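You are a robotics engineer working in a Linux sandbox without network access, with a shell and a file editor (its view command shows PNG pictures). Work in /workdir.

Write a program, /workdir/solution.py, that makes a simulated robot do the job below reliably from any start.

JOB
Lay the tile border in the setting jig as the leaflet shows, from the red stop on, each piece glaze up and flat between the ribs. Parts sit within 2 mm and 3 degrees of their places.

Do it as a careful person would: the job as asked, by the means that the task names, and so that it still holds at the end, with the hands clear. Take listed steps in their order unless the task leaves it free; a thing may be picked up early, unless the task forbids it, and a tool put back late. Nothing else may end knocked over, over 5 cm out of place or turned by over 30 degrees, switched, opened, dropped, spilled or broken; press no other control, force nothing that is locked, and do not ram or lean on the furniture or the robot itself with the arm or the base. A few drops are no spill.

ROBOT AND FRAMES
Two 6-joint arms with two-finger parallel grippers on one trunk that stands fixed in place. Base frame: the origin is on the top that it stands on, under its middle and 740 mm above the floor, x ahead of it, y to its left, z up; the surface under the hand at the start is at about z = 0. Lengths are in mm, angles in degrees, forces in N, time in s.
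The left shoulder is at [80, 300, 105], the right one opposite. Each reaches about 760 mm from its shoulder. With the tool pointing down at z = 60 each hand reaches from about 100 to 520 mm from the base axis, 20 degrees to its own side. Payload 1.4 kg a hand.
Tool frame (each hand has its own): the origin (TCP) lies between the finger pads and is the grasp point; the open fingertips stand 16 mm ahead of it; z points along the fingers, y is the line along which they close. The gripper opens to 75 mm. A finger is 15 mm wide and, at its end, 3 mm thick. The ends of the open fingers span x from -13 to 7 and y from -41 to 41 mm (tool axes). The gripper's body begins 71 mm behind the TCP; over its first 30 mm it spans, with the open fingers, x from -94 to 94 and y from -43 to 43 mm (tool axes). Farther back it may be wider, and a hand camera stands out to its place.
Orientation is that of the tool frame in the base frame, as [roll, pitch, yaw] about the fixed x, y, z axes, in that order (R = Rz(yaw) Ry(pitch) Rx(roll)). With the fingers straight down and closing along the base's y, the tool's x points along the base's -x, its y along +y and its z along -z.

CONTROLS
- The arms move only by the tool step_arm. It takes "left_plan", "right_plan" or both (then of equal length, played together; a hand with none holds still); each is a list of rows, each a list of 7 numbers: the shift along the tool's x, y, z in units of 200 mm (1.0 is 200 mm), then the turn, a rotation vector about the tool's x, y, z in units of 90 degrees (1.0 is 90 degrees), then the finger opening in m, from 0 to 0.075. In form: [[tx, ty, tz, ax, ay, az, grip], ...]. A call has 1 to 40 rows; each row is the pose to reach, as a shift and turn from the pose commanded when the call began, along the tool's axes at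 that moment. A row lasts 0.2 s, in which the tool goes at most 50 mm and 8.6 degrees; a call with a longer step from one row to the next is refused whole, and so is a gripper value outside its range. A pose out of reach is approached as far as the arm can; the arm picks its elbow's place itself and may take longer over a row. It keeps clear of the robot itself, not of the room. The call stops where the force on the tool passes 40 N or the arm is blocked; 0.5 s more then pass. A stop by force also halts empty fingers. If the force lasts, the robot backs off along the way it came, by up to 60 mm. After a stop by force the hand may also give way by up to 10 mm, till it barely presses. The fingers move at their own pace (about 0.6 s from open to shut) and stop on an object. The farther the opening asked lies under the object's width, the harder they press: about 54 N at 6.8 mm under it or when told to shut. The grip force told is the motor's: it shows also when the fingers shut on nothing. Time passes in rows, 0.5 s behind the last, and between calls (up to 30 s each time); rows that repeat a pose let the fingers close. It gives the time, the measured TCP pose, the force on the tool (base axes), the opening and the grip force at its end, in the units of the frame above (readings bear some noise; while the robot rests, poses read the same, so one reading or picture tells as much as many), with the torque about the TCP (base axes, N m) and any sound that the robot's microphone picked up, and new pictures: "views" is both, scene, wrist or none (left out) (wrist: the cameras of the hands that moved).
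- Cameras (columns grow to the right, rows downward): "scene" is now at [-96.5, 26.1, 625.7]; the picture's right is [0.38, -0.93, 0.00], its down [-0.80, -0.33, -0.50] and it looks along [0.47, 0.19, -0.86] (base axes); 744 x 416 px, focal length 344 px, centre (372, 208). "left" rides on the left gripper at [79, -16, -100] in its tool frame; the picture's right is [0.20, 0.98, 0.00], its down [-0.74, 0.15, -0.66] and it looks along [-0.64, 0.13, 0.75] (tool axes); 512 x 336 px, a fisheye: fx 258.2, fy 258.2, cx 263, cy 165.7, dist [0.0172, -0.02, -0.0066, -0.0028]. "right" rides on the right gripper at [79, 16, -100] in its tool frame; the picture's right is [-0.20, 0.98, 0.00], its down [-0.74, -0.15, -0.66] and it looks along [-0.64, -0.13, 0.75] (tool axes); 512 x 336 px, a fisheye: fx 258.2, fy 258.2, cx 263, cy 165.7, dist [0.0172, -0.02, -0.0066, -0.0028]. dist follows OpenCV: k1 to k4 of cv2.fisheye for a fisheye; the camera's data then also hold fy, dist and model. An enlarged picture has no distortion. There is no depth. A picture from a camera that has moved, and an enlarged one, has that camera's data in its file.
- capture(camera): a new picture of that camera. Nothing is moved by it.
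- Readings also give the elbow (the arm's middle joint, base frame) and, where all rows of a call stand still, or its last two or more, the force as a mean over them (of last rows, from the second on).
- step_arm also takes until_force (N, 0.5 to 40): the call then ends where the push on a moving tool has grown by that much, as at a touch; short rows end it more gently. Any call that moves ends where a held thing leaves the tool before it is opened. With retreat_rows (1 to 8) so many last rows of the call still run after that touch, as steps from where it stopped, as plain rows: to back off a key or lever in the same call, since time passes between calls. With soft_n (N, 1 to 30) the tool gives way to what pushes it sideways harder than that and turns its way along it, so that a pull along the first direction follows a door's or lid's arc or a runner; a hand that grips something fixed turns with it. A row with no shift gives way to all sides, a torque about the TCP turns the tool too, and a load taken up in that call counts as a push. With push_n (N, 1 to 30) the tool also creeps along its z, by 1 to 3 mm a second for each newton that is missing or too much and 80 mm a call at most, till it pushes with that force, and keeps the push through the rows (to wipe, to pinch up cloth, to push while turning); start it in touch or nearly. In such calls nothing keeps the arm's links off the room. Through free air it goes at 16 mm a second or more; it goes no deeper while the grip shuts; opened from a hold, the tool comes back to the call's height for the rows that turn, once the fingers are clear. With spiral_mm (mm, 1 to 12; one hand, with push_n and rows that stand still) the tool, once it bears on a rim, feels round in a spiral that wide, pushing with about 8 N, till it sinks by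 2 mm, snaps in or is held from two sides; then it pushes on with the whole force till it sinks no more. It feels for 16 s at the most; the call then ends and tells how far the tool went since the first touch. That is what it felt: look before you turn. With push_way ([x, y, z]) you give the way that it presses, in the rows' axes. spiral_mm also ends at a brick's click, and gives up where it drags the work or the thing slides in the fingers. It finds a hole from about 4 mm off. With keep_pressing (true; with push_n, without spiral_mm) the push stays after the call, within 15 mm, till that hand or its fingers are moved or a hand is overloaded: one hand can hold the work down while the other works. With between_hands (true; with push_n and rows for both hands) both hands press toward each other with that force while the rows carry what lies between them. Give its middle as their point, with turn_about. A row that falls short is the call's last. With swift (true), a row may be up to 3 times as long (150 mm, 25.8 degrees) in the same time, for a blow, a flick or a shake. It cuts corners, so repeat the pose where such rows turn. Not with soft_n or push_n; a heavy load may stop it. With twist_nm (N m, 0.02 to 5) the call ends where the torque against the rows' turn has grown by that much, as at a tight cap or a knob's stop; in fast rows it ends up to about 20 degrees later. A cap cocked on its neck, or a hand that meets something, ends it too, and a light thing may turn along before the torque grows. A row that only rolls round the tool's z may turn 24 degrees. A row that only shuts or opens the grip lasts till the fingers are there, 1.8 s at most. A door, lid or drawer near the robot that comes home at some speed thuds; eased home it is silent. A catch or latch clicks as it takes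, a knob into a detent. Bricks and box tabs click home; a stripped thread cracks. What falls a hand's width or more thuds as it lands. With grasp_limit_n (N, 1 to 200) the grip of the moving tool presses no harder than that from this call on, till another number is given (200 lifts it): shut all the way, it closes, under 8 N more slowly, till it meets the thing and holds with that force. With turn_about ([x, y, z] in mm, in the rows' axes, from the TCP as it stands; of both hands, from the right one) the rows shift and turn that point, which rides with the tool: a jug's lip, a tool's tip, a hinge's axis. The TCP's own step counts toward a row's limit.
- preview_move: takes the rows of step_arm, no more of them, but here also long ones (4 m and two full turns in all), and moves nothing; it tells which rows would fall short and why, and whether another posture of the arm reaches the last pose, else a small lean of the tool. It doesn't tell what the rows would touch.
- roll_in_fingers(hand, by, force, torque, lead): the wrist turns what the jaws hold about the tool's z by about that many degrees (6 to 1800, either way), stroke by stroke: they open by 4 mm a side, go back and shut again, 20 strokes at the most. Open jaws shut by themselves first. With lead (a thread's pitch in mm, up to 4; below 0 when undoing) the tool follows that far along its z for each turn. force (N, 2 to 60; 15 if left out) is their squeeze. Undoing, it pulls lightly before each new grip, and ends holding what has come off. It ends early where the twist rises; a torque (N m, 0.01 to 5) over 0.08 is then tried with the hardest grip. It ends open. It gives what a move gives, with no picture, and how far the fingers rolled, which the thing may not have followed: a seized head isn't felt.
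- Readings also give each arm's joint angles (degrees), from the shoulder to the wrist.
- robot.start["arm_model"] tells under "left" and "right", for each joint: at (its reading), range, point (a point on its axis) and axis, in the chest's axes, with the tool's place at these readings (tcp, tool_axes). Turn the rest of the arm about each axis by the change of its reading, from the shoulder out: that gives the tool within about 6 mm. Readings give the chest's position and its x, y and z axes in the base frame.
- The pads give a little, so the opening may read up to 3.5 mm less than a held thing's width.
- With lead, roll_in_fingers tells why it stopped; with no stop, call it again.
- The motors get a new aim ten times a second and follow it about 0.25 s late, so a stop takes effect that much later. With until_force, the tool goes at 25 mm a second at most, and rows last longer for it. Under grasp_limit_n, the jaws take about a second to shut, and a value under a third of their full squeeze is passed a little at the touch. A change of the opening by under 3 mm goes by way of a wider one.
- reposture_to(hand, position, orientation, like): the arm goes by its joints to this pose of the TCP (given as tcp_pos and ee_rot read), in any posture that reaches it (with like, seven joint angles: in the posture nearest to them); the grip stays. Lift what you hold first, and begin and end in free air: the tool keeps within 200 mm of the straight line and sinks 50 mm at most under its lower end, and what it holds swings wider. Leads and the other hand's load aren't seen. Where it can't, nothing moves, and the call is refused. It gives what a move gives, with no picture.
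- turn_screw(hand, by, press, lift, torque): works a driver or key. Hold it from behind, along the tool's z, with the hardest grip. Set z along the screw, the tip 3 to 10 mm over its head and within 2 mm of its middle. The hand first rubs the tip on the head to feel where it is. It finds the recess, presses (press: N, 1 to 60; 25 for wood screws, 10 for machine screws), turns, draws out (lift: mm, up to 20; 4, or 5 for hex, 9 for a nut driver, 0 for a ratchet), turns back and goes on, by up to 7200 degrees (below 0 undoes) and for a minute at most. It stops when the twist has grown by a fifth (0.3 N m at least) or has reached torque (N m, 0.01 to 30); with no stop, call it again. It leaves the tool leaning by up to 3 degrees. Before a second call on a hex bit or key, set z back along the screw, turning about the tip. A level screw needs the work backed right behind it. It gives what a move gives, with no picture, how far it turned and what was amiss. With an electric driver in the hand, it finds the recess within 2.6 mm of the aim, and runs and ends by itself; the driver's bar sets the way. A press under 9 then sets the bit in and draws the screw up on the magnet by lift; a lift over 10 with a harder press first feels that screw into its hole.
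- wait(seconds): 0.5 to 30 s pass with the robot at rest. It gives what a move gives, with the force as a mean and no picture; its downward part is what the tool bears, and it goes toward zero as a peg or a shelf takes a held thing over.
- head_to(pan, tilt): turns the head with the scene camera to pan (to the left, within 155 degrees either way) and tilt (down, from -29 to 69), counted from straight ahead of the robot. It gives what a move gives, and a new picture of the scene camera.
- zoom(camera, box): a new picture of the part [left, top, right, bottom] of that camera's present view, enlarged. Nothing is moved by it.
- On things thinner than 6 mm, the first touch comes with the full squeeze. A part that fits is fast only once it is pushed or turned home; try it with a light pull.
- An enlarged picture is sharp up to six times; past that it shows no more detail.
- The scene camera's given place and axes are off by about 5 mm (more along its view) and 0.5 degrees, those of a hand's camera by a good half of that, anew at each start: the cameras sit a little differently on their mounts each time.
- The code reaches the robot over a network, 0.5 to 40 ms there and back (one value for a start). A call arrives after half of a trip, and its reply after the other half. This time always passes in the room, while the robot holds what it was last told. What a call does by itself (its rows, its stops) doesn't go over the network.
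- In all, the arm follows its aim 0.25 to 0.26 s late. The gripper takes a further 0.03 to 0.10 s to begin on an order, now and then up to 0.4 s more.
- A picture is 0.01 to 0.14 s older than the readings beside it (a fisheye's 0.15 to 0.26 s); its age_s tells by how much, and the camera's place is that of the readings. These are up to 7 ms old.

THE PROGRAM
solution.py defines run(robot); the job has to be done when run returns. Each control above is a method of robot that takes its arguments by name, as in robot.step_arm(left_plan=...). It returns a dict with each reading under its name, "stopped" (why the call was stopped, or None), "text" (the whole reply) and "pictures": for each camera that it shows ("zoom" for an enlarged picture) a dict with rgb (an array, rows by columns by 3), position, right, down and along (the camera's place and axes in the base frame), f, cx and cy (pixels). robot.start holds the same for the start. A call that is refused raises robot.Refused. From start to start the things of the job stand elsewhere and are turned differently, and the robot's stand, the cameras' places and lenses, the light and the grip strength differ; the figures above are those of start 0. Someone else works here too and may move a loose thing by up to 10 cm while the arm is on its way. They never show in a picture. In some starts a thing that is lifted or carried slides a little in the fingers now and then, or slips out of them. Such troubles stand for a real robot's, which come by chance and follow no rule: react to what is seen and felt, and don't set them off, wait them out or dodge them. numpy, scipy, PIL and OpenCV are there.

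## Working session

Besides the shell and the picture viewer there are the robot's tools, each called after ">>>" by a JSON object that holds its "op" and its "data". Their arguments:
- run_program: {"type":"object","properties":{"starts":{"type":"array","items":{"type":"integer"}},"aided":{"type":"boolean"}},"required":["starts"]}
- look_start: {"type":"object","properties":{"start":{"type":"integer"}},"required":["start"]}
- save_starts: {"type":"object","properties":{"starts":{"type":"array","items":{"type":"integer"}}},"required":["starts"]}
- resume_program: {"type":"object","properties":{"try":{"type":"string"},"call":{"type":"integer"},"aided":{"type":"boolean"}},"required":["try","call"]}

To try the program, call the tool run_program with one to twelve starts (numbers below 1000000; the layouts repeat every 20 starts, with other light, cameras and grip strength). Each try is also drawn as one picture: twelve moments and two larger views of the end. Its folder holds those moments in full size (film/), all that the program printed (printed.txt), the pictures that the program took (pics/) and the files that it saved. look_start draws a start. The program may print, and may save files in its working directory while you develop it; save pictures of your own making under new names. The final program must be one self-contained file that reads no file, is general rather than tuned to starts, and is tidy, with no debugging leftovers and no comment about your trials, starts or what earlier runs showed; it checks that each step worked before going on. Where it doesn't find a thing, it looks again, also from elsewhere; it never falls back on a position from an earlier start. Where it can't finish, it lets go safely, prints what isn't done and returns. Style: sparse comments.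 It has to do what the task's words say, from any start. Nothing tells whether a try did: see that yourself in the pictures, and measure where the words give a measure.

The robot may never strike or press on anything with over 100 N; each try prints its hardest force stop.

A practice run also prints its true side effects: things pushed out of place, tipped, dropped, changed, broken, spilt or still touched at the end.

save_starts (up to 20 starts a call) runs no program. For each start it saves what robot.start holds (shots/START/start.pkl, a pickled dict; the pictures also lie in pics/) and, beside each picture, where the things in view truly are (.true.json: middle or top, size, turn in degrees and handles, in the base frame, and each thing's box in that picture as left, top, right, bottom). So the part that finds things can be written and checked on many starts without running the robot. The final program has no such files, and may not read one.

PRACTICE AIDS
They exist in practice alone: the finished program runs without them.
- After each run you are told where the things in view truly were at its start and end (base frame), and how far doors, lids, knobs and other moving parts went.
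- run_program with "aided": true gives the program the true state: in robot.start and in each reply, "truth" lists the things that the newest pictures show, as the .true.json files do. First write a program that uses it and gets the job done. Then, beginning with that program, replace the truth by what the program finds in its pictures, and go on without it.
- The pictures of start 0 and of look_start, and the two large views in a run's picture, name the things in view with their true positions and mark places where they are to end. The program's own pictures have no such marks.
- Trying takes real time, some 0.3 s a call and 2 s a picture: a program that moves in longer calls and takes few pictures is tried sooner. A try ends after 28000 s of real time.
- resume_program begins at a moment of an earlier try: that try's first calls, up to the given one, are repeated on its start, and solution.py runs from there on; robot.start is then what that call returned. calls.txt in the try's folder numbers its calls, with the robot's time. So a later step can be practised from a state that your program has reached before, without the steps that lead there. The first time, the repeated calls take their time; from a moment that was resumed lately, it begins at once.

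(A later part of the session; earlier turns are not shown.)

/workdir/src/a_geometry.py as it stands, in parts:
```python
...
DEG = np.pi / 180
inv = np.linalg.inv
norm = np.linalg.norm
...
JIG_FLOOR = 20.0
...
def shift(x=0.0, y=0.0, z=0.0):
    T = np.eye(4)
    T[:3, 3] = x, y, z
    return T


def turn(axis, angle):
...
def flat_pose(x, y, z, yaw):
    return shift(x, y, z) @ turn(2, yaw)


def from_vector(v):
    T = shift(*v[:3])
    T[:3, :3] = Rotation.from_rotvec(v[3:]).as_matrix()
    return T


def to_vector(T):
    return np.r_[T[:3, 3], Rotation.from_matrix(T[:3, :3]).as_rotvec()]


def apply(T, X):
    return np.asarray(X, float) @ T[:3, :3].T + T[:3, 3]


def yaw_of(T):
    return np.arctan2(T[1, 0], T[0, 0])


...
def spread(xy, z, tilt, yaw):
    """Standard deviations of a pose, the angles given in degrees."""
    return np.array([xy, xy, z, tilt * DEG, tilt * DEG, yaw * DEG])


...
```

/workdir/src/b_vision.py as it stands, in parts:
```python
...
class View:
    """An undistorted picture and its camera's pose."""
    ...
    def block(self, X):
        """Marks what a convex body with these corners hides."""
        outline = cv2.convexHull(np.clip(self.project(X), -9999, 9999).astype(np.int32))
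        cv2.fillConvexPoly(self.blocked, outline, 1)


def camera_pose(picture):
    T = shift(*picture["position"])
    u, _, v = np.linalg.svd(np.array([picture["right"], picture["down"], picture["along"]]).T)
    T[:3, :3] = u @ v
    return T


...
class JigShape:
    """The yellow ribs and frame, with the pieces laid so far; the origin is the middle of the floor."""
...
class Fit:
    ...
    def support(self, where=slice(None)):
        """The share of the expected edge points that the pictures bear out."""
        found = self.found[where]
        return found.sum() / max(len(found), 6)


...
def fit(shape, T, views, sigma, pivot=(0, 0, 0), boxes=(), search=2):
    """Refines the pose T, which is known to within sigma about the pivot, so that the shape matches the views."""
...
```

```bash
cd /workdir; cat > src/c_arm.py <<'EOF'
# ---------------------------------------------------------------- the arms' geometry

BASES = {"left": np.array([60, 300, 105]), "right": np.array([60, -300, 105])}
HEAD_POLE = np.array([-20, 0, 0])
LINKS = [(shift(), 2), (shift(20), 1), (shift(0, 0, 264), 1), (shift(245, 0, 60), 1), (shift(0, 0, -74), 0), (shift(), 2)]
DOWN = turn(1, np.pi)
TOOL = shift(-44, 0, -166.3) @ DOWN
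LIMITS = np.array([[-148, -88, -58, -178, -88, -118], [148, 118, 85, -2, 88, 118]]) * DEG
MASSES = [(1, 1.4, (0, 0, 130)), (2, 1.0, (125, 0, 50)), (3, 0.45, (0, 0, -50)), (5, 0.9, (-10, 0, -60))]
TIP = 16.0
APEX = np.array([3.5, 1.4, 15.7])
FINGER = [(x, y, z) for z, xs, ys in ((17, (-4, 6), (-1, 4)), (-8, (-22, 8), (-1, 11)), (-55, (-55, 20), (-1, 34)))
          for x in xs for y in ys]
OPEN = 75.0


def link_poses(side, q):
    poses = [shift(*BASES[side])]
    for (offset, axis), angle in zip(LINKS, q):
        poses.append(poses[-1] @ offset @ turn(axis, angle))
    return poses[1:]


def forward(side, q):
    return link_poses(side, q)[-1] @ TOOL


def inverse(side, T):
    """Joint angles for a tool pose; the elbow comes out straight if it is too far."""
    wrist = T @ inv(TOOL)
    w = wrist[:3, 3] - BASES[side]
    azimuth = np.arctan2(w[1], w[0])
    M = turn(2, -azimuth) @ wrist
    pitch = np.arctan2(M[0, 2], M[2, 2])
    x, z = np.hypot(w[0], w[1]) - 20 + 74 * np.sin(pitch), w[2] + 74 * np.cos(pitch)
    upper, lower = 264, np.hypot(245, 60)
    bend = np.arccos(np.clip((x * x + z * z - upper ** 2 - lower ** 2) / (2 * upper * lower), -1, 1))
    shoulder = np.arctan2(x, z) - np.arctan2(lower * np.sin(bend), upper + lower * np.cos(bend))
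    elbow = bend - np.arctan2(245, 60)
    return np.array([azimuth, shoulder, elbow, pitch - shoulder - elbow, np.arcsin(np.clip(-M[1, 2], -1, 1)),
                     np.arctan2(M[1, 0], M[1, 1])])


def joint_margin(q):
    return min((q - LIMITS[0]).min(), (LIMITS[1] - q).min()) / DEG


def gravity_torques(side, q):
    poses, torques = link_poses(side, q), np.zeros(6)
    for link, mass, centre in MASSES:
        at = apply(poses[link], centre)
        for k in range(1, link + 1):
            lever, axis = at - poses[k][:3, 3], poses[k][:3, LINKS[k][1]]
            torques[k] += 0.00981 * mass * (lever[0] * axis[1] - lever[1] * axis[0])
    return torques


def to_polar(side, T):
    """Azimuth, radius and height about an arm's base, and the hand's spin, pitch and roll."""
    x, y = T[:2, 3] - BASES[side][:2]
    azimuth = np.arctan2(y, x)
    angles = Rotation.from_matrix((turn(2, -azimuth) @ T @ DOWN)[:3, :3]).as_euler("ZYX")
    return np.r_[azimuth, np.hypot(x, y), T[2, 3], angles]


def from_polar(side, c):
    return (flat_pose(*BASES[side][:2], c[2], c[0]) @ shift(c[1]) @ turn(2, c[3]) @ turn(1, c[4]) @ turn(0, c[5]) @ DOWN)


def steps_between(A, B, length, angle):
    v = to_vector(inv(A) @ B)
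    return int(max(norm(v[:3]) / length, norm(v[3:]) / angle)) + 1


def line(A, B, length=20, angle=5 * DEG):
    v, n = to_vector(inv(A) @ B), steps_between(A, B, length, angle)
    return [A @ from_vector(v * k / n) for k in range(1, n + 1)]


def arc(side, a, b):
    """Poses from one polar pose to another, with a soft start and stop."""
    d = abs(b - a)
    n = int(1.5 * max(np.hypot(d[0] * max(a[1], b[1]), norm(d[1:3])) / 38,
                      (abs((b - a)[[0, 3]].sum()) + d[4:].sum()) / (7.5 * DEG), d[3] / (12 * DEG))) + 1
    s = np.arange(1, n + 1) / n
    return [from_polar(side, a + (b - a) * t) for t in s * s * (3 - 2 * s)]


# ---------------------------------------------------------------- self-calibration

OFFSET, SAG, MOUNT, STRAY, TARGET = slice(0, 6), slice(6, 12), slice(12, 18), slice(18, 24), slice(24, 28)


class Estimator:
    """A Kalman filter over an arm's joint offsets and sag, its camera's mount, what these leave unexplained at the
    present pose, and the place (x, y, z, yaw) of the thing that the arm is working on."""

    def __init__(self, side, camera):
        self.side, self.nominal_camera = side, camera
        self.mean, self.covariance = np.zeros(28), np.zeros((28, 28))
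        self.reset(OFFSET, 0, np.array([2, 2, 2.5, 3, 3, 3]) * DEG)
        self.reset(SAG, np.array([0, 0.05, 0.05, 0.9, 0.7, 0]) * DEG, np.array([0, 0.08, 0.08, 0.4, 0.5, 0]) * DEG)
        self.reset(MOUNT, 0, spread(2.5, 4, 0.4, 0.4))

    def reset(self, part, mean, sigma):
        self.mean[part] = mean
        self.covariance[part], self.covariance[:, part] = 0, 0
        self.covariance[part, part] = np.diag(np.square(sigma))

    def aim(self, T, xy, z, yaw):
        self.reset(TARGET, [*T[:3, 3], yaw_of(T)], [xy, xy, z, yaw * DEG])

    def target(self):
        return flat_pose(*self.mean[TARGET])

    def tool(self, q, x):
        return forward(self.side, q + x[OFFSET] + x[SAG] * gravity_torques(self.side, q)) @ from_vector(x[STRAY])

    def camera(self, x):
        return self.nominal_camera @ from_vector(x[MOUNT])

    def joints_for(self, T):
        """The joint readings at which the tool truly is at T."""
        q = inverse(self.side, T @ inv(from_vector(self.mean[STRAY]))) - self.mean[OFFSET]
        return q - self.mean[SAG] * gravity_torques(self.side, q)

    def linearise(self, residual, x):
        r = residual(x)
        return r, np.array([residual(x + d) - r for d in np.eye(len(x)) * 1e-5]).T / 1e-5

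    def update(self, residual, noise, gate=40):
        """Takes in a measurement unless it is too unlikely."""
        x, P = self.mean, self.covariance
        for _ in range(3):
            r, J = self.linearise(residual, x)
            weight, innovation = inv(J @ P @ J.T + noise), J @ (x - self.mean) - r
            x = self.mean + P @ J.T @ weight @ innovation
        if innovation @ weight @ innovation > gate:
            return False
        self.mean, self.covariance = x, P - P @ J.T @ weight @ J @ P
        return True

    def discrepancy(self, q, seen, pivot):
        """The residual between the target's pose as the camera saw it and as the state predicts it."""
        P = shift(*pivot)
        return lambda x: to_vector(inv(flat_pose(*x[TARGET]) @ P) @ self.tool(q, x) @ self.camera(x) @ seen @ P)

    def uncertainty(self, q, pivot):
        expected = inv(self.tool(q, self.mean) @ self.camera(self.mean)) @ self.target()
        J = self.linearise(self.discrepancy(q, expected, pivot), self.mean)[1]
        return np.sqrt(np.diag(J @ self.covariance @ J.T))


def find_fingertips(views):
    """Pixels of the two open fingers' tips, which are the topmost things that stay dark in all the views."""
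    brightest = np.max([view.rgb.mean(-1) for view in views], 0)
    view, tips = views[0], []
    for sign in (-1, 1):
        apex = APEX * [1, sign, 1] + [0, sign * OPEN / 2, 0]
        u, v = apply(inv(view.mount), apex)[:2] / apply(inv(view.mount), apex)[2] * view.f + view.centre
        left, top = int(u) - 45, int(v) - 40
        patch = cv2.resize(brightest[top:top + 100, left:left + 90], None, fx=4, fy=4, interpolation=cv2.INTER_LINEAR)
        labels = ndimage.label(patch < np.percentile(patch, [3, 50]).mean())[0]
        rows, columns = np.nonzero(labels == np.bincount(labels[-1], minlength=2)[1:].argmax() + 1)
        if len(rows) and rows.min() > 0:
            tips.append((apex, np.array([columns[rows < rows.min() + 12].mean() + 0.5, rows.min()]) / 4 + [left, top]))
    return tips


# ---------------------------------------------------------------- an arm

class Trouble(Exception):
    """A step did not work out; the job goes on after a new look."""


class Arm:
    """Moves in true poses, as far as the estimator knows them."""

    def __init__(self, robot, side):
        self.robot, self.side = robot, side
        self.grip, self.held, self.calibrated = OPEN, None, False
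        self.read(robot.start)
        self.estimator = Estimator(side, inv(self.reading) @ camera_pose(robot.start["pictures"][side]))
        self.command, self.in_step, self.lead = self.reading, False, np.zeros(6)

    def read(self, reply):
        self.reading = shift(*reply[self.side + "_tcp_pos"])
        self.reading[:3, :3] = Rotation.from_euler("xyz", reply[self.side + "_ee_rot"], degrees=True).as_matrix()
        self.q = inverse(self.side, self.reading)
        self.opening = reply[self.side + "_opening"]

    def pose(self):
        return self.estimator.tool(self.q, self.estimator.mean)

    def margin(self, T):
        return joint_margin(self.estimator.joints_for(T))

    def follow(self, poses, **options):
        """Runs through the poses; false if the call was stopped."""
        return self.send([forward(self.side, self.estimator.joints_for(T) + self.lead) for T in poses], **options)

    def send(self, commands, **options):
        commands = [T for A, B in zip([self.command] + commands, commands) for T in line(A, B, 48, 8.4 * DEG)]
        commands += commands[-1:]
        for first in range(0, len(commands), 20):
            batch = commands[first:first + 20]
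            rows = [to_vector(inv(self.command) @ T) / np.repeat([200, 90 * DEG], 3) for T in batch]
            plan = [[*map(float, row), self.grip / 1000] for row in rows]
            reply = self.robot.step_arm(**{self.side + "_plan": plan}, **options)
            self.read(reply)
            if reply["stopped"]:
                self.command, self.in_step, self.lead = self.reading, False, np.zeros(6)
                return False
            self.command = batch[-1]
        return True

    def resume(self):
        """The commanded pose is unknown at first and after a stop; this sets it."""
        if not self.in_step:
            self.command, self.in_step = self.reading, True
            angles = Rotation.from_matrix(self.reading[:3, :3]).as_euler("xyz", degrees=True)
            self.read(self.robot.reposture_to(hand=self.side, position=self.reading[:3, 3].tolist(),
                                              orientation=angles.tolist()))

    def move(self, T, **options):
        start = self.estimator.tool(inverse(self.side, self.command) - self.lead, self.estimator.mean)
        return self.follow(line(start, T, 15), **options)

    def settle(self, T, tolerance=0.35):
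        """Moves to T and leads the command until the joints' friction is made up for."""
        for _ in range(7):
            if not self.move(T):
                return False
            error = to_vector(inv(self.pose()) @ T)
            if norm(error[:3]) < tolerance and norm(error[3:]) < tolerance * 0.6 * DEG:
                break
            self.lead = np.clip(self.lead + 0.9 * (self.estimator.joints_for(T) - self.q), -2 * DEG, 2 * DEG)
        return True

    def set_grip(self, opening, **options):
        self.grip = opening
        return self.send([self.command] * 2, **options)

    def look(self):
        picture = self.robot.zoom(camera=self.side, box=[135, 0, 391, 256])["pictures"]["zoom"]
        self.q = inverse(self.side, camera_pose(picture) @ inv(self.estimator.nominal_camera))
        self.estimator.reset(STRAY, 0, spread(0.5, 0.5, 0.2, 0.2))
        view = View(picture)
        view.mount = self.estimator.camera(self.estimator.mean)
        view.pose = self.pose() @ view.mount
        for sign in (-1, 1):
            view.block(apply(self.pose(), (np.array(FINGER) + [0, self.opening / 2, 0]) * [1, sign, 1]))
        return view

    def measure(self, view, shape, pivot, least, boxes=()):
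        """Finds the estimator's target in the view; the fit, or None if it is not there."""
        estimator = self.estimator
        sigma = np.hypot(estimator.uncertainty(self.q, pivot), spread(0.7, 0.7, 0.2, 0.2))
        search = int(np.clip(np.log2(sigma[:2].max()) + 0.5, 1, 3))
        result = fit(shape, estimator.target(), [view], sigma, pivot, boxes, search)
        if result.support() < least:
            return None
        noise = inv(result.information / 4 + np.diag(spread(99, 99, 99, 99) ** -2)) + np.diag(spread(0.15, 0.2, 0.15, 0.05) ** 2)
        return result if estimator.update(estimator.discrepancy(self.q, inv(view.pose) @ result.pose, pivot), noise) else None

    def locate_camera(self, views):
        """Corrects the camera's mount by where the fingertips show."""
        tips = find_fingertips(views)

        def residual(x):
            points = apply(inv(self.estimator.camera(x)), [apex for apex, _ in tips])
            return (points[:, :2] / points[:, 2:] * views[0].f + views[0].centre - [pixel for _, pixel in tips]).ravel()
        return len(tips) == 2 and self.estimator.update(residual, np.eye(4) * 0.7 ** 2)


EOF
cat > exp7.py <<'EOF'
import pickle
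def szoom(robot,p,X,f):
    d=np.array(X)-p['position'];u=p['cx']+p['f']*d@p['right']/(d@p['along']);v=p['cy']+p['f']*d@p['down']/(d@p['along'])
    k=p['f']/f; u=np.clip(u,372*k,744-372*k);v=np.clip(v,208*k,416-208*k)
    z=robot.zoom(camera='scene',box=[float(np.clip(x,0,m)) for x,m in zip((u-372*k,v-208*k,u+372*k,v+208*k),(744,416)*2)]); return z['pictures']['zoom']
def run(robot):
    np.set_printoptions(precision=2,suppress=True,linewidth=170)
    FI=[]
    for side,sg in (('left',1),('right',-1)):
        a=Arm(robot,side); a.resume()
        if EXTRA:
            a.follow(arc(side,to_polar(side,a.pose()),np.array([sg*.0,200,120,0,0,0])))
            for g in (75,50,25):
                a.set_grip(g); a.set_grip(g); V=[]
                for k in range(3):
                    a.follow(arc(side,to_polar(side,a.pose()),np.array([sg*(k-1)*.5,200,120,0,0,0]))); V.append(a.look())
                FI.append((side,a.opening,np.max([v.rgb for v in V],0).astype('uint8'),V[0].f,V[0].centre,V[0].mount,V[0].blocked))
            a.set_grip(75)
            rng=np.random.default_rng(0)
            for k in range(4):
                c=np.array([sg*rng.uniform(-.3,.3),rng.uniform(200,340),85,rng.uniform(-1.5,1.5),0,0])
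                a.lead*=0; a.follow(arc(side,to_polar(side,a.pose()),c)); T=from_polar(side,c)@shift(2,-3,15)
                E=[]
                def err(T):
                    e=to_vector(inv(a.pose())@T); return np.r_[e[:3],norm(e[3:])/DEG]
                for it in range(6):
                    a.move(T); E.append(err(T)); a.lead=a.lead+0.9*(a.estimator.joints_for(T)-a.q)
                a.move(T); E.append(err(T)); print('servo',[round(float(norm(e[:3])),2) for e in E],E[-1],a.lead/DEG)
                T=T@shift(0,0,8); a.move(T,until_force=20); print('   down',err(T))
                a.read(robot.wait(seconds=2)); print('   wait',err(T))
        ok=a.follow(arc(side,to_polar(side,a.pose()),np.array([sg*130*DEG,350,130,0,0,0])))
        print(side,ok,a.q/DEG)
    P=[]
    for sg in (1,-1):
        p=robot.head_to(pan=sg*24,tilt=55)['pictures']['scene']
        for y in (510,170): P.append(szoom(robot,p,(290,sg*y,10),700))
        P.append(p)
    pickle.dump((robot.start['truth'],P,FI),open('exp.pkl','wb'))
EOF
(cat src/a_geometry.py src/b_vision.py src/c_arm.py; echo "EXTRA=True"; cat exp7.py) > solution.py; python -c "import solution"
```

```text
(no output)
```

>>> {"op": "run_program", "data": {"starts": [3,4], "aided": true}}

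```text
start 3: the program ran to its end; ended at 211 s after 149 calls; force stops 0; side effects: none; picture: runs/011_start3/film.png
truly, at the start (base frame, mm): setting jig middle [370.0, 160.0, 16.0], turned -90.0 degrees; blue narrow tile middle [271.0, 496.0, 10.0], turned -99.0 degrees; white square tile middle [385.0, 574.0, 10.0], turned -106.0 degrees; orange narrow tile middle [459.0, -93.0, 10.0], turned -91.0 degrees; green square tile middle [292.0, 594.0, 10.0], turned -97.0 degrees; orange narrow tile middle [457.0, 456.0, 10.0], turned -104.0 degrees; white square tile middle [259.0, -86.0, 10.0], turned -96.0 degrees; blue narrow tile middle [389.0, -90.0, 10.0], turned -89.0 degrees; green square tile middle [373.0, 459.0, 10.0], turned 32.0 degrees; black pencil liner middle [355.0, -165.0, 15.0], turned -3.0 degrees; black pencil liner middle [352.0, -219.0, 15.0], turned -3.0 degrees; grey trim tray middle [356.0, -153.0, 7.0], turned -93.0 degrees; white narrow tile middle [325.0, -91.0, 10.0], turned -3.0 degrees; grey tile tray middle [375.0, 530.0, 7.0], turned -102.0 degrees; red t-shirt middle [670.0, -231.0, 34.0]; grey square tile middle [478.0, 554.0, 10.0], turned -105.0 degrees
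truly, at the end (base frame, mm): setting jig middle [370.0, 160.0, 16.0], turned -90.0 degrees; blue narrow tile middle [327.0, 530.0, 10.0], turned -105.0 degrees; white square tile middle [385.0, 574.0, 10.0], turned -106.0 degrees; orange narrow tile middle [459.0, -93.0, 10.0], turned -91.0 degrees; green square tile middle [292.0, 594.0, 10.0], turned -97.0 degrees; orange narrow tile middle [457.0, 456.0, 10.0], turned -104.0 degrees; white square tile middle [259.0, -86.0, 10.0], turned -96.0 degrees; blue narrow tile middle [389.0, -90.0, 10.0], turned -89.0 degrees; green square tile middle [373.0, 459.0, 10.0], turned 32.0 degrees; black pencil liner middle [355.0, -165.0, 15.0], turned -3.0 degrees; black pencil liner middle [352.0, -219.0, 15.0], turned -3.0 degrees
servo [0.57, 1.67, 0.47, 0.57, 0.57, 0.71, 1.0] [-0.44  0.05 -0.89  0.01] [-0.02  0.2  -0.23  0.22  0.1  -0.12]
   down [-0.4   0.24  0.32  0.31]
   wait [-0.43  0.34  0.32  0.31]
servo [1.6, 1.49, 1.31, 0.34, 1.51, 1.36, 1.67] [-0.87  0.1  -1.42  0.15] [ 0.11  0.03  0.36 -0.41 -0.26  0.04]
   down [-0.42 -0.32 -0.91  0.21]
   wait [-0.48 -0.41 -0.91  0.21]
servo [0.72, 0.32, 0.4, 0.8, 0.76, 1.33, 0.73] [ 0.52 -0.37  0.37  0.18] [-0.08  0.33 -0.26  0.09 -0.21 -0.11]
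   down [ 0.76 -0.01  0.17  0.18]
   wait [ 0.77 -0.    0.07  0.15]
servo [2.09, 1.6, 0.86, 0.86, 1.55, 0.5, 0.72] [-0.46 -0.42  0.37  0.21] [ 0.06  0.23 -0.35  0.1  -0.09 -0.24]
   down [ 0.19 -1.05  0.46  0.25]
   wait [-0.34 -1.03  0.46  0.25]
left True [129.95  27.19 -21.15  -6.93  -0.21  -0.55]
servo [1.92, 0.32, 1.47, 1.55, 0.73, 0.65, 0.58] [0.35 0.41 0.21 0.17] [ 0.25 -0.16 -0.12 -0.02  0.09 -0.39]
   down [ 0.09 -0.14  1.01  0.37]
   wait [-0.01 -0.15  1.01  0.37]
servo [1.13, 1.19, 0.2, 0.32, 0.32, 0.32, 0.93] [-0.4  -0.15 -0.82  0.12] [-0.22 -0.11  0.35 -0.22 -0.14  0.05]
   down [-0.64 -0.51  0.29  0.14]
   wait [-0.74 -0.5   0.19  0.07]
servo [1.2, 1.04, 0.68, 0.54, 1.2, 0.79, 0.38] [-0.26 -0.04  0.28  0.24] [ 0.01  0.13 -0.29  0.05 -0.17  0.08]
   down [-0.37  0.55  1.69  0.31]
   wait [-0.37  0.55  1.69  0.31]
servo [1.02, 0.68, 0.5, 0.76, 1.1, 1.11, 0.92] [ 0.02 -0.85  0.36  0.26] [-0.07  0.34 -0.56  0.32  0.07 -0.09]
   down [ 0.29 -1.95  1.45  0.24]
   wait [ 0.29 -1.95  1.45  0.24]
right True [-129.75   27.28  -21.4    -6.69   -0.     -0.25]

start 4: the program ran to its end; ended at 208 s after 149 calls; force stops 0; side effects: none; picture: runs/011_start4/film.png
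truly, at the start (base frame, mm): setting jig middle [320.0, 210.0, 16.0], turned -90.0 degrees; blue narrow tile middle [210.0, 495.0, 10.0], turned -78.0 degrees; white square tile middle [289.0, 608.0, 10.0], turned -85.0 degrees; orange narrow tile middle [404.0, -51.0, 10.0], turned -87.0 degrees; green square tile middle [195.0, 593.0, 10.0], turned -76.0 degrees; orange narrow tile middle [398.0, 524.0, 10.0], turned -83.0 degrees; white square tile middle [209.0, -77.0, 10.0], turned 110.0 degrees; blue narrow tile middle [334.0, -52.0, 10.0], turned -85.0 degrees; green square tile middle [304.0, 514.0, 10.0], turned -82.0 degrees; black pencil liner middle [306.0, -130.0, 15.0], turned 1.0 degrees; black pencil liner middle [307.0, -184.0, 15.0], turned 1.0 degrees; tile border leaflet middle [606.0, 227.0, 133.0], turned -85.0 degrees; grey trim tray middle [305.0, -118.0, 7.0], turned -89.0 degrees; red t-shirt middle [620.0, -181.0, 34.0]; white narrow tile middle [270.0, -59.0, 10.0], turned 1.0 degrees; grey tile tray middle [296.0, 563.0, 7.0], turned -81.0 degrees
truly, at the end (base frame, mm): setting jig middle [320.0, 210.0, 16.0], turned -90.0 degrees; blue narrow tile middle [210.0, 495.0, 10.0], turned -78.0 degrees; white square tile middle [289.0, 608.0, 10.0], turned -85.0 degrees; orange narrow tile middle [404.0, -51.0, 10.0], turned -87.0 degrees; green square tile middle [195.0, 593.0, 10.0], turned -76.0 degrees; orange narrow tile middle [398.0, 524.0, 10.0], turned -83.0 degrees; white square tile middle [209.0, -77.0, 10.0], turned 110.0 degrees; blue narrow tile middle [334.0, -52.0, 10.0], turned -85.0 degrees; green square tile middle [304.0, 514.0, 10.0], turned -82.0 degrees; black pencil liner middle [306.0, -130.0, 15.0],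 turned 1.0 degrees; black pencil liner middle [307.0, -184.0, 15.0], turned 1.0 degrees
servo [1.14, 0.55, 1.03, 0.34, 0.24, 0.24, 1.46] [-0.59  1.33 -0.09  0.43] [-0.12  0.06 -0.16  0.3  -0.1  -0.2 ]
   down [-0.52 -0.04  1.21  0.45]
   wait [-0.55  0.05  1.21  0.45]
servo [2.63, 0.45, 1.48, 0.79, 1.38, 1.52, 1.3] [-0.57 -0.84 -0.82  0.13] [-0.06 -0.08 -0.37  0.26 -0.14 -0.15]
   down [0.42 0.69 2.57 0.54]
   wait [0.42 0.69 2.47 0.54]
servo [1.98, 0.91, 2.48, 1.5, 0.63, 0.47, 1.35] [-0.56 -0.27  1.2   0.43] [-0.21 -0.83  0.48 -0.33  0.26 -0.07]
   down [0.28 0.81 2.79 0.82]
   wait [0.27 0.91 2.79 0.82]
servo [2.35, 1.09, 1.68, 1.4, 1.93, 0.59, 0.22] [-0.03 -0.14  0.17  0.18] [-0.03  0.11 -0.02 -0.11 -0.08  0.04]
   down [ 0.32 -1.4  -0.15  0.41]
   wait [ 0.28 -1.3  -0.24  0.41]
left True [129.91  27.64 -21.64  -6.7   -0.1   -0.21]
servo [1.72, 0.5, 0.5, 0.8, 1.68, 0.85, 0.71] [-0.16 -0.34  0.6   0.23] [ 0.22  0.11 -0.47  0.2  -0.06 -0.09]
   down [ 0.77 -1.69  2.39  0.31]
   wait [ 0.3  -1.84  2.19  0.29]
servo [1.76, 0.52, 0.5, 1.18, 1.58, 0.92, 0.92] [0.22 0.22 0.87 0.12] [-0.09  0.19 -0.23 -0.06 -0.1   0.01]
   down [0.14 1.35 2.16 0.5 ]
   wait [0.14 1.35 2.16 0.5 ]
servo [0.43, 1.01, 0.84, 0.76, 1.09, 1.04, 0.13] [-0.08  0.07  0.08  0.12] [-0.07  0.1  -0.16 -0.    0.1   0.24]
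   down [1.46 0.27 2.96 0.4 ]
   wait [1.46 0.27 2.86 0.4 ]
servo [1.28, 1.56, 0.94, 0.72, 0.74, 1.19, 1.02] [ 0.64 -0.75  0.26  0.2 ] [ 0.    0.05 -0.07  0.   -0.08 -0.07]
   down [ 0.56 -0.47  1.17  0.18]
   wait [ 0.58 -0.37  1.17  0.18]
right True [-129.99   27.01  -21.37   -6.54   -0.1    -0.21]
```

```bash
cd /workdir; cat > exp8.py <<'EOF'
import pickle
def run(robot):
    side='left'; a=Arm(robot,side); a.resume(); L=[]
    a.follow(arc(side,to_polar(side,a.pose()),np.array([-.4,290,100,0.5,0,0])))
    q=inverse(side,a.command)
    def go(dq,n,tag,**kw):
        nonlocal q
        a.send([forward(side,q+dq*DEG*k/n) for k in range(1,n+1)],**kw); q=q+dq*DEG; L.append((tag,q/DEG,a.q/DEG))
    one=np.array([1,1,-1,1,1,1.])
    for k in range(4): go(0*one,1,'hold')
    for s,n in ((1,12),(-1,20),(1,16)):
        for k in range(n): go(s*.07*one,1,'ramp')
    for n in (1,3,8,16):
        for s in (1,1,-1,-1): go(s*1.0*one,n,'step%d'%n)
    for k in range(3): go(0*one,1,'hold')
    for s in (1,1,-1,-1): go(s*1.0*one,3,'uf',until_force=20)
    for s in (1,1,-1,-1): go(s*.3*one,3,'small')
    pickle.dump(L,open('exp.pkl','wb'))
EOF
(cat src/a_geometry.py src/b_vision.py src/c_arm.py; cat exp8.py) > solution.py; python -c "import solution"
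```

```text
(no output)
```

>>> {"op": "run_program", "data": {"starts": [4], "aided": true}}

```text
start 4: the program ran to its end; ended at 100 s after 81 calls; force stops 0; side effects: none; picture: runs/012_start4/film.png
truly, at the start (base frame, mm): setting jig middle [320.0, 210.0, 16.0], turned -90.0 degrees; blue narrow tile middle [210.0, 495.0, 10.0], turned -78.0 degrees; white square tile middle [289.0, 608.0, 10.0], turned -85.0 degrees; orange narrow tile middle [404.0, -51.0, 10.0], turned -87.0 degrees; green square tile middle [195.0, 593.0, 10.0], turned -76.0 degrees; orange narrow tile middle [398.0, 524.0, 10.0], turned -83.0 degrees; white square tile middle [209.0, -77.0, 10.0], turned 110.0 degrees; blue narrow tile middle [334.0, -52.0, 10.0], turned -85.0 degrees; green square tile middle [304.0, 514.0, 10.0], turned -82.0 degrees; black pencil liner middle [306.0, -130.0, 15.0], turned 1.0 degrees; black pencil liner middle [307.0, -184.0, 15.0], turned 1.0 degrees; tile border leaflet middle [606.0, 227.0, 133.0], turned -85.0 degrees; grey trim tray middle [305.0, -118.0, 7.0], turned -89.0 degrees; red t-shirt middle [620.0, -181.0, 34.0]; white narrow tile middle [270.0, -59.0, 10.0], turned 1.0 degrees; grey tile tray middle [296.0, 563.0, 7.0], turned -81.0 degrees
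truly, at the end (base frame, mm): setting jig middle [320.0, 210.0, 16.0], turned -90.0 degrees; blue narrow tile middle [210.0, 495.0, 10.0], turned -78.0 degrees; white square tile middle [289.0, 608.0, 10.0], turned -85.0 degrees; orange narrow tile middle [404.0, -51.0, 10.0], turned -87.0 degrees; green square tile middle [195.0, 593.0, 10.0], turned -76.0 degrees; orange narrow tile middle [398.0, 524.0, 10.0], turned -83.0 degrees; white square tile middle [209.0, -77.0, 10.0], turned 110.0 degrees; blue narrow tile middle [334.0, -52.0, 10.0], turned -85.0 degrees; green square tile middle [304.0, 514.0, 10.0], turned -82.0 degrees; black pencil liner middle [306.0, -130.0, 15.0], turned 1.0 degrees; black pencil liner middle [307.0, -184.0, 15.0], turned 1.0 degrees; grey trim tray middle [305.0, -118.0, 7.0], turned -89.0 degrees; red t-shirt middle [620.0, -181.0, 34.0]; tile border leaflet middle [606.0, 227.0, 133.0], turned -85.0 degrees; white narrow tile middle [270.0, -59.0, 10.0], turned 1.0 degrees; grey tile tray middle [296.0, 563.0, 7.0], turned -81.0 degrees
```

```bash
cd /workdir; cat > /tmp/c.py <<'EOF'
import pickle,numpy as np,glob
np.set_printoptions(precision=2,suppress=True,linewidth=170,floatmode='fixed',sign=' ')
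L=pickle.load(open(sorted(glob.glob('runs/*_start4/exp.pkl'))[-1],'rb'))
q0=L[0][1]
for t,c,r in L: print('%-7s %5.2f'%(t,(c-q0)[0]),(c-r)*[1,1,-1,1,1,1])
EOF
python /tmp/c.py
```

```text
hold     0.00 [-0.07 -0.45 -0.11  0.09 -0.02 -0.20]
hold     0.00 [-0.07 -0.45 -0.11  0.09 -0.02 -0.20]
hold     0.00 [-0.07 -0.45 -0.11  0.09 -0.02 -0.20]
hold     0.00 [-0.07 -0.45 -0.11  0.09 -0.02 -0.20]
ramp     0.07 [-0.00 -0.38 -0.04  0.16  0.05 -0.13]
ramp     0.14 [ 0.04 -0.15  0.15  0.20  0.12 -0.03]
ramp     0.21 [ 0.03 -0.08  0.23  0.31  0.28  0.12]
ramp     0.28 [-0.04 -0.15  0.16  0.16  0.34  0.23]
ramp     0.35 [ 0.17 -0.05  0.28  0.31 -0.17 -0.24]
ramp     0.42 [ 0.17  0.13  0.44  0.32 -0.19 -0.20]
ramp     0.49 [ 0.14  0.18  0.34  0.27 -0.03 -0.03]
ramp     0.56 [ 0.08  0.26  0.39  0.32  0.04  0.17]
ramp     0.63 [ 0.10  0.31  0.46  0.41  0.11 -0.01]
ramp     0.70 [ 0.10  0.24  0.22  0.40  0.14  0.03]
ramp     0.77 [ 0.11  0.18  0.14  0.18 -0.11  0.06]
ramp     0.84 [ 0.25  0.25  0.20  0.24 -0.04  0.16]
ramp     0.77 [ 0.18  0.27  0.22  0.31 -0.06  0.09]
ramp     0.70 [ 0.17  0.20  0.15  0.10 -0.18 -0.04]
ramp     0.63 [ 0.10  0.13  0.08  0.03 -0.25 -0.11]
ramp     0.56 [-0.03  0.04  0.10  0.20 -0.05 -0.12]
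ramp     0.49 [-0.08 -0.01  0.03  0.15 -0.03 -0.21]
ramp     0.42 [-0.01 -0.05 -0.05 -0.09 -0.14 -0.12]
ramp     0.35 [-0.02 -0.15 -0.14 -0.14 -0.21 -0.15]
ramp     0.28 [-0.11 -0.22 -0.26 -0.13 -0.01  0.10]
ramp     0.21 [-0.15 -0.08  0.11 -0.07 -0.04  0.00]
ramp     0.14 [-0.18 -0.19 -0.01 -0.19 -0.20 -0.11]
ramp     0.07 [-0.28 -0.31 -0.13 -0.31  0.09  0.25]
ramp     0.00 [-0.26 -0.45 -0.26 -0.37  0.02  0.09]
ramp    -0.07 [-0.33 -0.52 -0.35 -0.47 -0.05  0.02]
ramp    -0.14 [-0.28 -0.25 -0.14 -0.05 -0.15  0.23]
ramp    -0.21 [-0.22 -0.31 -0.22 -0.14 -0.22  0.13]
ramp    -0.28 [-0.19 -0.35 -0.28 -0.23 -0.29 -0.04]
ramp    -0.35 [-0.04 -0.39 -0.43 -0.28 -0.09 -0.03]
ramp    -0.42 [-0.19 -0.38 -0.09 -0.11 -0.12 -0.02]
ramp    -0.49 [-0.15 -0.46 -0.18 -0.20 -0.19 -0.10]
ramp    -0.56 [-0.25 -0.51 -0.26 -0.27  0.06  0.16]
ramp    -0.49 [-0.18 -0.44 -0.19 -0.20  0.13  0.23]
ramp    -0.42 [-0.03 -0.22 -0.05 -0.02 -0.11  0.12]
ramp    -0.35 [ 0.04 -0.15  0.02  0.05 -0.04  0.19]
ramp    -0.28 [-0.06 -0.11  0.07  0.04  0.07 -0.07]
ramp    -0.21 [-0.03 -0.05  0.15  0.13  0.14  0.04]
ramp    -0.14 [-0.09  0.03  0.19  0.16  0.21  0.24]
ramp    -0.07 [-0.02  0.09  0.21  0.20  0.28  0.31]
ramp     0.00 [ 0.16 -0.06 -0.16 -0.13 -0.01 -0.13]
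ramp     0.07 [ 0.21 -0.11 -0.15 -0.09  0.10 -0.04]
ramp     0.14 [ 0.21  0.02 -0.03 -0.03  0.17 -0.00]
ramp     0.21 [ 0.04  0.02 -0.14 -0.07  0.24  0.31]
ramp     0.28 [ 0.00 -0.10 -0.31 -0.13  0.13  0.09]
ramp     0.35 [ 0.10  0.05 -0.15  0.04  0.15  0.13]
ramp     0.42 [-0.06  0.14 -0.07 -0.03  0.18  0.33]
ramp     0.49 [ 0.10  0.09 -0.13 -0.19  0.02 -0.19]
ramp     0.56 [ 0.08  0.18 -0.04 -0.12  0.09 -0.03]
step1    1.56 [ 0.15  0.33  0.30  0.22  0.06  0.09]
step1    2.56 [-0.05 -0.21 -0.13  0.13  0.32  0.38]
step1    1.56 [-0.11 -0.67 -0.55 -0.13 -0.25 -0.16]
step1    0.56 [-0.13 -0.52 -0.42 -0.43 -0.06 -0.22]
step3    1.56 [ 0.15  0.27  0.07  0.04  0.28  0.20]
step3    2.56 [ 0.19  0.45  0.32  0.31  0.01  0.13]
step3    1.56 [-0.13 -0.59 -0.53 -0.38 -0.39 -0.14]
step3    0.56 [-0.28 -0.43 -0.31 -0.17 -0.05  0.02]
step8    1.56 [-0.07  0.04 -0.21 -0.14  0.23  0.21]
step8    2.56 [ 0.05  0.17 -0.11  0.08  0.05  0.27]
step8    1.56 [-0.30 -0.55 -0.59 -0.38  0.01  0.04]
step8    0.56 [-0.24 -0.46 -0.20 -0.05 -0.05 -0.22]
step16   1.56 [ 0.35  0.27  0.25  0.27  0.15  0.10]
step16   2.56 [ 0.03  0.12 -0.06 -0.02  0.15 -0.10]
step16   1.56 [-0.16 -0.50 -0.52 -0.36 -0.21 -0.21]
step16   0.56 [-0.00 -0.06  0.06  0.04 -0.27 -0.15]
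hold     0.56 [-0.00 -0.06  0.06  0.04 -0.27 -0.15]
hold     0.56 [-0.00 -0.06  0.06  0.04 -0.27 -0.15]
hold     0.56 [-0.00 -0.06  0.06  0.04 -0.27 -0.15]
uf       1.56 [ 0.13  0.36  0.00  0.02  0.10  0.21]
uf       2.56 [ 0.22  0.20 -0.08 -0.06  0.23  0.20]
uf       1.56 [ 0.12  0.06 -0.23 -0.24 -0.30 -0.28]
uf       0.56 [-0.06 -0.45 -0.35 -0.38 -0.19 -0.30]
small    0.86 [ 0.17 -0.16 -0.06 -0.08 -0.11 -0.03]
small    1.16 [ 0.08  0.09  0.03  0.15  0.14  0.27]
small    0.86 [-0.01 -0.26 -0.29 -0.22 -0.11 -0.15]
small    0.56 [-0.13 -0.37 -0.30 -0.27 -0.14 -0.12]
```

```bash
cd /workdir; cat > exp9.py <<'EOF'
import pickle
def run(robot):
    np.set_printoptions(precision=2,suppress=True,linewidth=170)
    side='left'; a=Arm(robot,side); a.resume(); L=[]
    jig=[t for t in robot.start['truth'] if 'jig' in t['name']][0]
    J=flat_pose(*jig['centre'][:2],JIG_FLOOR,jig['yaw']*DEG); a.estimator.aim(J,6,.5,2); V=[]; JS=JigShape()
    rng=np.random.default_rng(0)
    while len(V)<6:
        T=J@shift(rng.uniform(-100,100),0,rng.uniform(70,90))@turn(2,rng.uniform(-3.14,3.14))@turn(1,-rng.uniform(0,.2))@DOWN
        if a.margin(T)<5: continue
        a.follow(arc(side,to_polar(side,a.pose()),to_polar(side,T))); v=a.look(); V.append(v)
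        F=a.measure(v,JS,apply(inv(J),T[:3,3])*[1,0,0],.5)
        print(F and F.support(),a.estimator.mean[:6]/DEG,a.estimator.mean[MOUNT][:3],a.estimator.mean[STRAY][:3],a.estimator.mean[TARGET])
    print(a.locate_camera(V),a.estimator.mean[:6]/DEG,a.estimator.mean[MOUNT][:3],a.estimator.mean[TARGET])
    J=a.estimator.target(); T=J@shift(0,0,50)@DOWN
    if a.margin(T)<5: T=J@shift(0,0,50)@turn(2,np.pi)@DOWN
    a.follow(arc(side,to_polar(side,a.pose()),to_polar(side,T))); a.measure(a.look(),JS,(0,0,0),.5)
    q=inverse(side,a.command); rd=a.read; last={}
    def read(r): last.update(r); rd(r)
    a.read=read; x0=a.estimator.mean.copy()
    def go(dq,n,tag,**kw):
        nonlocal q
        a.send([forward(side,q+dq*DEG*k/n) for k in range(1,n+1)],**kw); q=q+dq*DEG; qr=a.q.copy()
        v=a.look(); F=fit(JS,a.estimator.target(),[v],spread(1.5,1.5,.5,.5),search=1)
        e=to_vector(inv(a.estimator.target())@F.pose)
        L.append((tag,q/DEG,qr/DEG,a.q/DEG,np.array(last['left_joint angles']),np.r_[e[:3],e[3:]/DEG]))
    I=np.eye(6)
    go(0*I[0],1,'hold'); q0=q; go((a.q-q)/DEG,1,'centre')
    for j in (1,2,3,0):
        for s in (.15,.15,.15,.15,-1,1,-.3,-.3): go(s*I[j],3,'j%d'%j)
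        go((a.q-q)/DEG,1,'centre')
    pickle.dump(L,open('exp.pkl','wb'))
EOF
(cat src/a_geometry.py src/b_vision.py src/c_arm.py; cat exp9.py) > solution.py; python -c "import solution"
```

```text
(no output)
```

>>> {"op": "run_program", "data": {"starts": [4], "aided": true}}

```text
start 4: the program ran to its end; ended at 89 s after 93 calls; force stops 0; side effects: none; picture: runs/013_start4/film.png
truly, at the start (base frame, mm): setting jig middle [320.0, 210.0, 16.0], turned -90.0 degrees; blue narrow tile middle [210.0, 495.0, 10.0], turned -78.0 degrees; white square tile middle [289.0, 608.0, 10.0], turned -85.0 degrees; orange narrow tile middle [404.0, -51.0, 10.0], turned -87.0 degrees; green square tile middle [195.0, 593.0, 10.0], turned -76.0 degrees; orange narrow tile middle [398.0, 524.0, 10.0], turned -83.0 degrees; white square tile middle [209.0, -77.0, 10.0], turned 110.0 degrees; blue narrow tile middle [334.0, -52.0, 10.0], turned -85.0 degrees; green square tile middle [304.0, 514.0, 10.0], turned -82.0 degrees; black pencil liner middle [306.0, -130.0, 15.0], turned 1.0 degrees; black pencil liner middle [307.0, -184.0, 15.0], turned 1.0 degrees; tile border leaflet middle [606.0, 227.0, 133.0], turned -85.0 degrees; grey trim tray middle [305.0, -118.0, 7.0], turned -89.0 degrees; red t-shirt middle [620.0, -181.0, 34.0]; white narrow tile middle [270.0, -59.0, 10.0], turned 1.0 degrees; grey tile tray middle [296.0, 563.0, 7.0], turned -81.0 degrees
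truly, at the end (base frame, mm): setting jig middle [228.0, 206.0, 16.0], turned -76.0 degrees; blue narrow tile middle [210.0, 495.0, 10.0], turned -78.0 degrees; white square tile middle [289.0, 608.0, 10.0], turned -85.0 degrees; orange narrow tile middle [404.0, -51.0, 10.0], turned -87.0 degrees; green square tile middle [195.0, 593.0, 10.0], turned -76.0 degrees; orange narrow tile middle [398.0, 524.0, 10.0], turned -83.0 degrees; white square tile middle [209.0, -77.0, 10.0], turned 110.0 degrees; blue narrow tile middle [334.0, -52.0, 10.0], turned -85.0 degrees; green square tile middle [304.0, 514.0, 10.0], turned -82.0 degrees; black pencil liner middle [306.0, -130.0, 15.0], turned 1.0 degrees; black pencil liner middle [307.0, -184.0, 15.0], turned 1.0 degrees; grey trim tray middle [305.0, -118.0, 7.0], turned -89.0 degrees; red t-shirt middle [620.0, -181.0, 34.0]; tile border leaflet middle [606.0, 227.0, 133.0], turned -85.0 degrees; white narrow tile middle [270.0, -59.0, 10.0], turned 1.0 degrees; grey tile tray middle [296.0, 563.0, 7.0], turned -81.0 degrees
0.9937888198757764 [-0.1   0.01 -0.46  1.33  1.81  0.63] [-0.11  0.34 -0.21] [-0.01 -0.   -0.01] [319.65 211.09  19.99  -1.58]
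0.9795918367346939 [-0.22  0.23 -0.46  0.95  1.85  1.05] [-0.77 -1.43 -4.48] [ 0.01 -0.1  -0.07] [316.09 211.91  19.99  -1.57]
1.0 [-0.44 -0.18 -0.04  0.99  1.78  1.72] [-0.14 -1.2  -3.93] [ 0.13  0.3  -0.03] [313.74 211.51  19.98  -1.56]
1.0 [-0.28 -0.92  0.78  1.    1.77  1.37] [-0.69 -0.88 -3.65] [-0.03 -0.23 -0.08] [311.53 213.46  19.97  -1.57]
0.9505703422053232 [-0.26 -1.05  0.49  1.37  1.77  1.39] [-1.39 -1.83 -2.15] [-0.19 -0.09 -0.  ] [311.66 212.83  19.96  -1.57]
1.0 [-0.36 -1.11  0.53  1.38  1.78  1.39] [-1.28 -1.83 -2.11] [-0.15  0.39 -0.15] [311.19 212.51  19.96  -1.57]
False [-0.36 -1.11  0.53  1.38  1.78  1.39] [-1.28 -1.83 -2.11] [311.19 212.51  19.96  -1.57]
```

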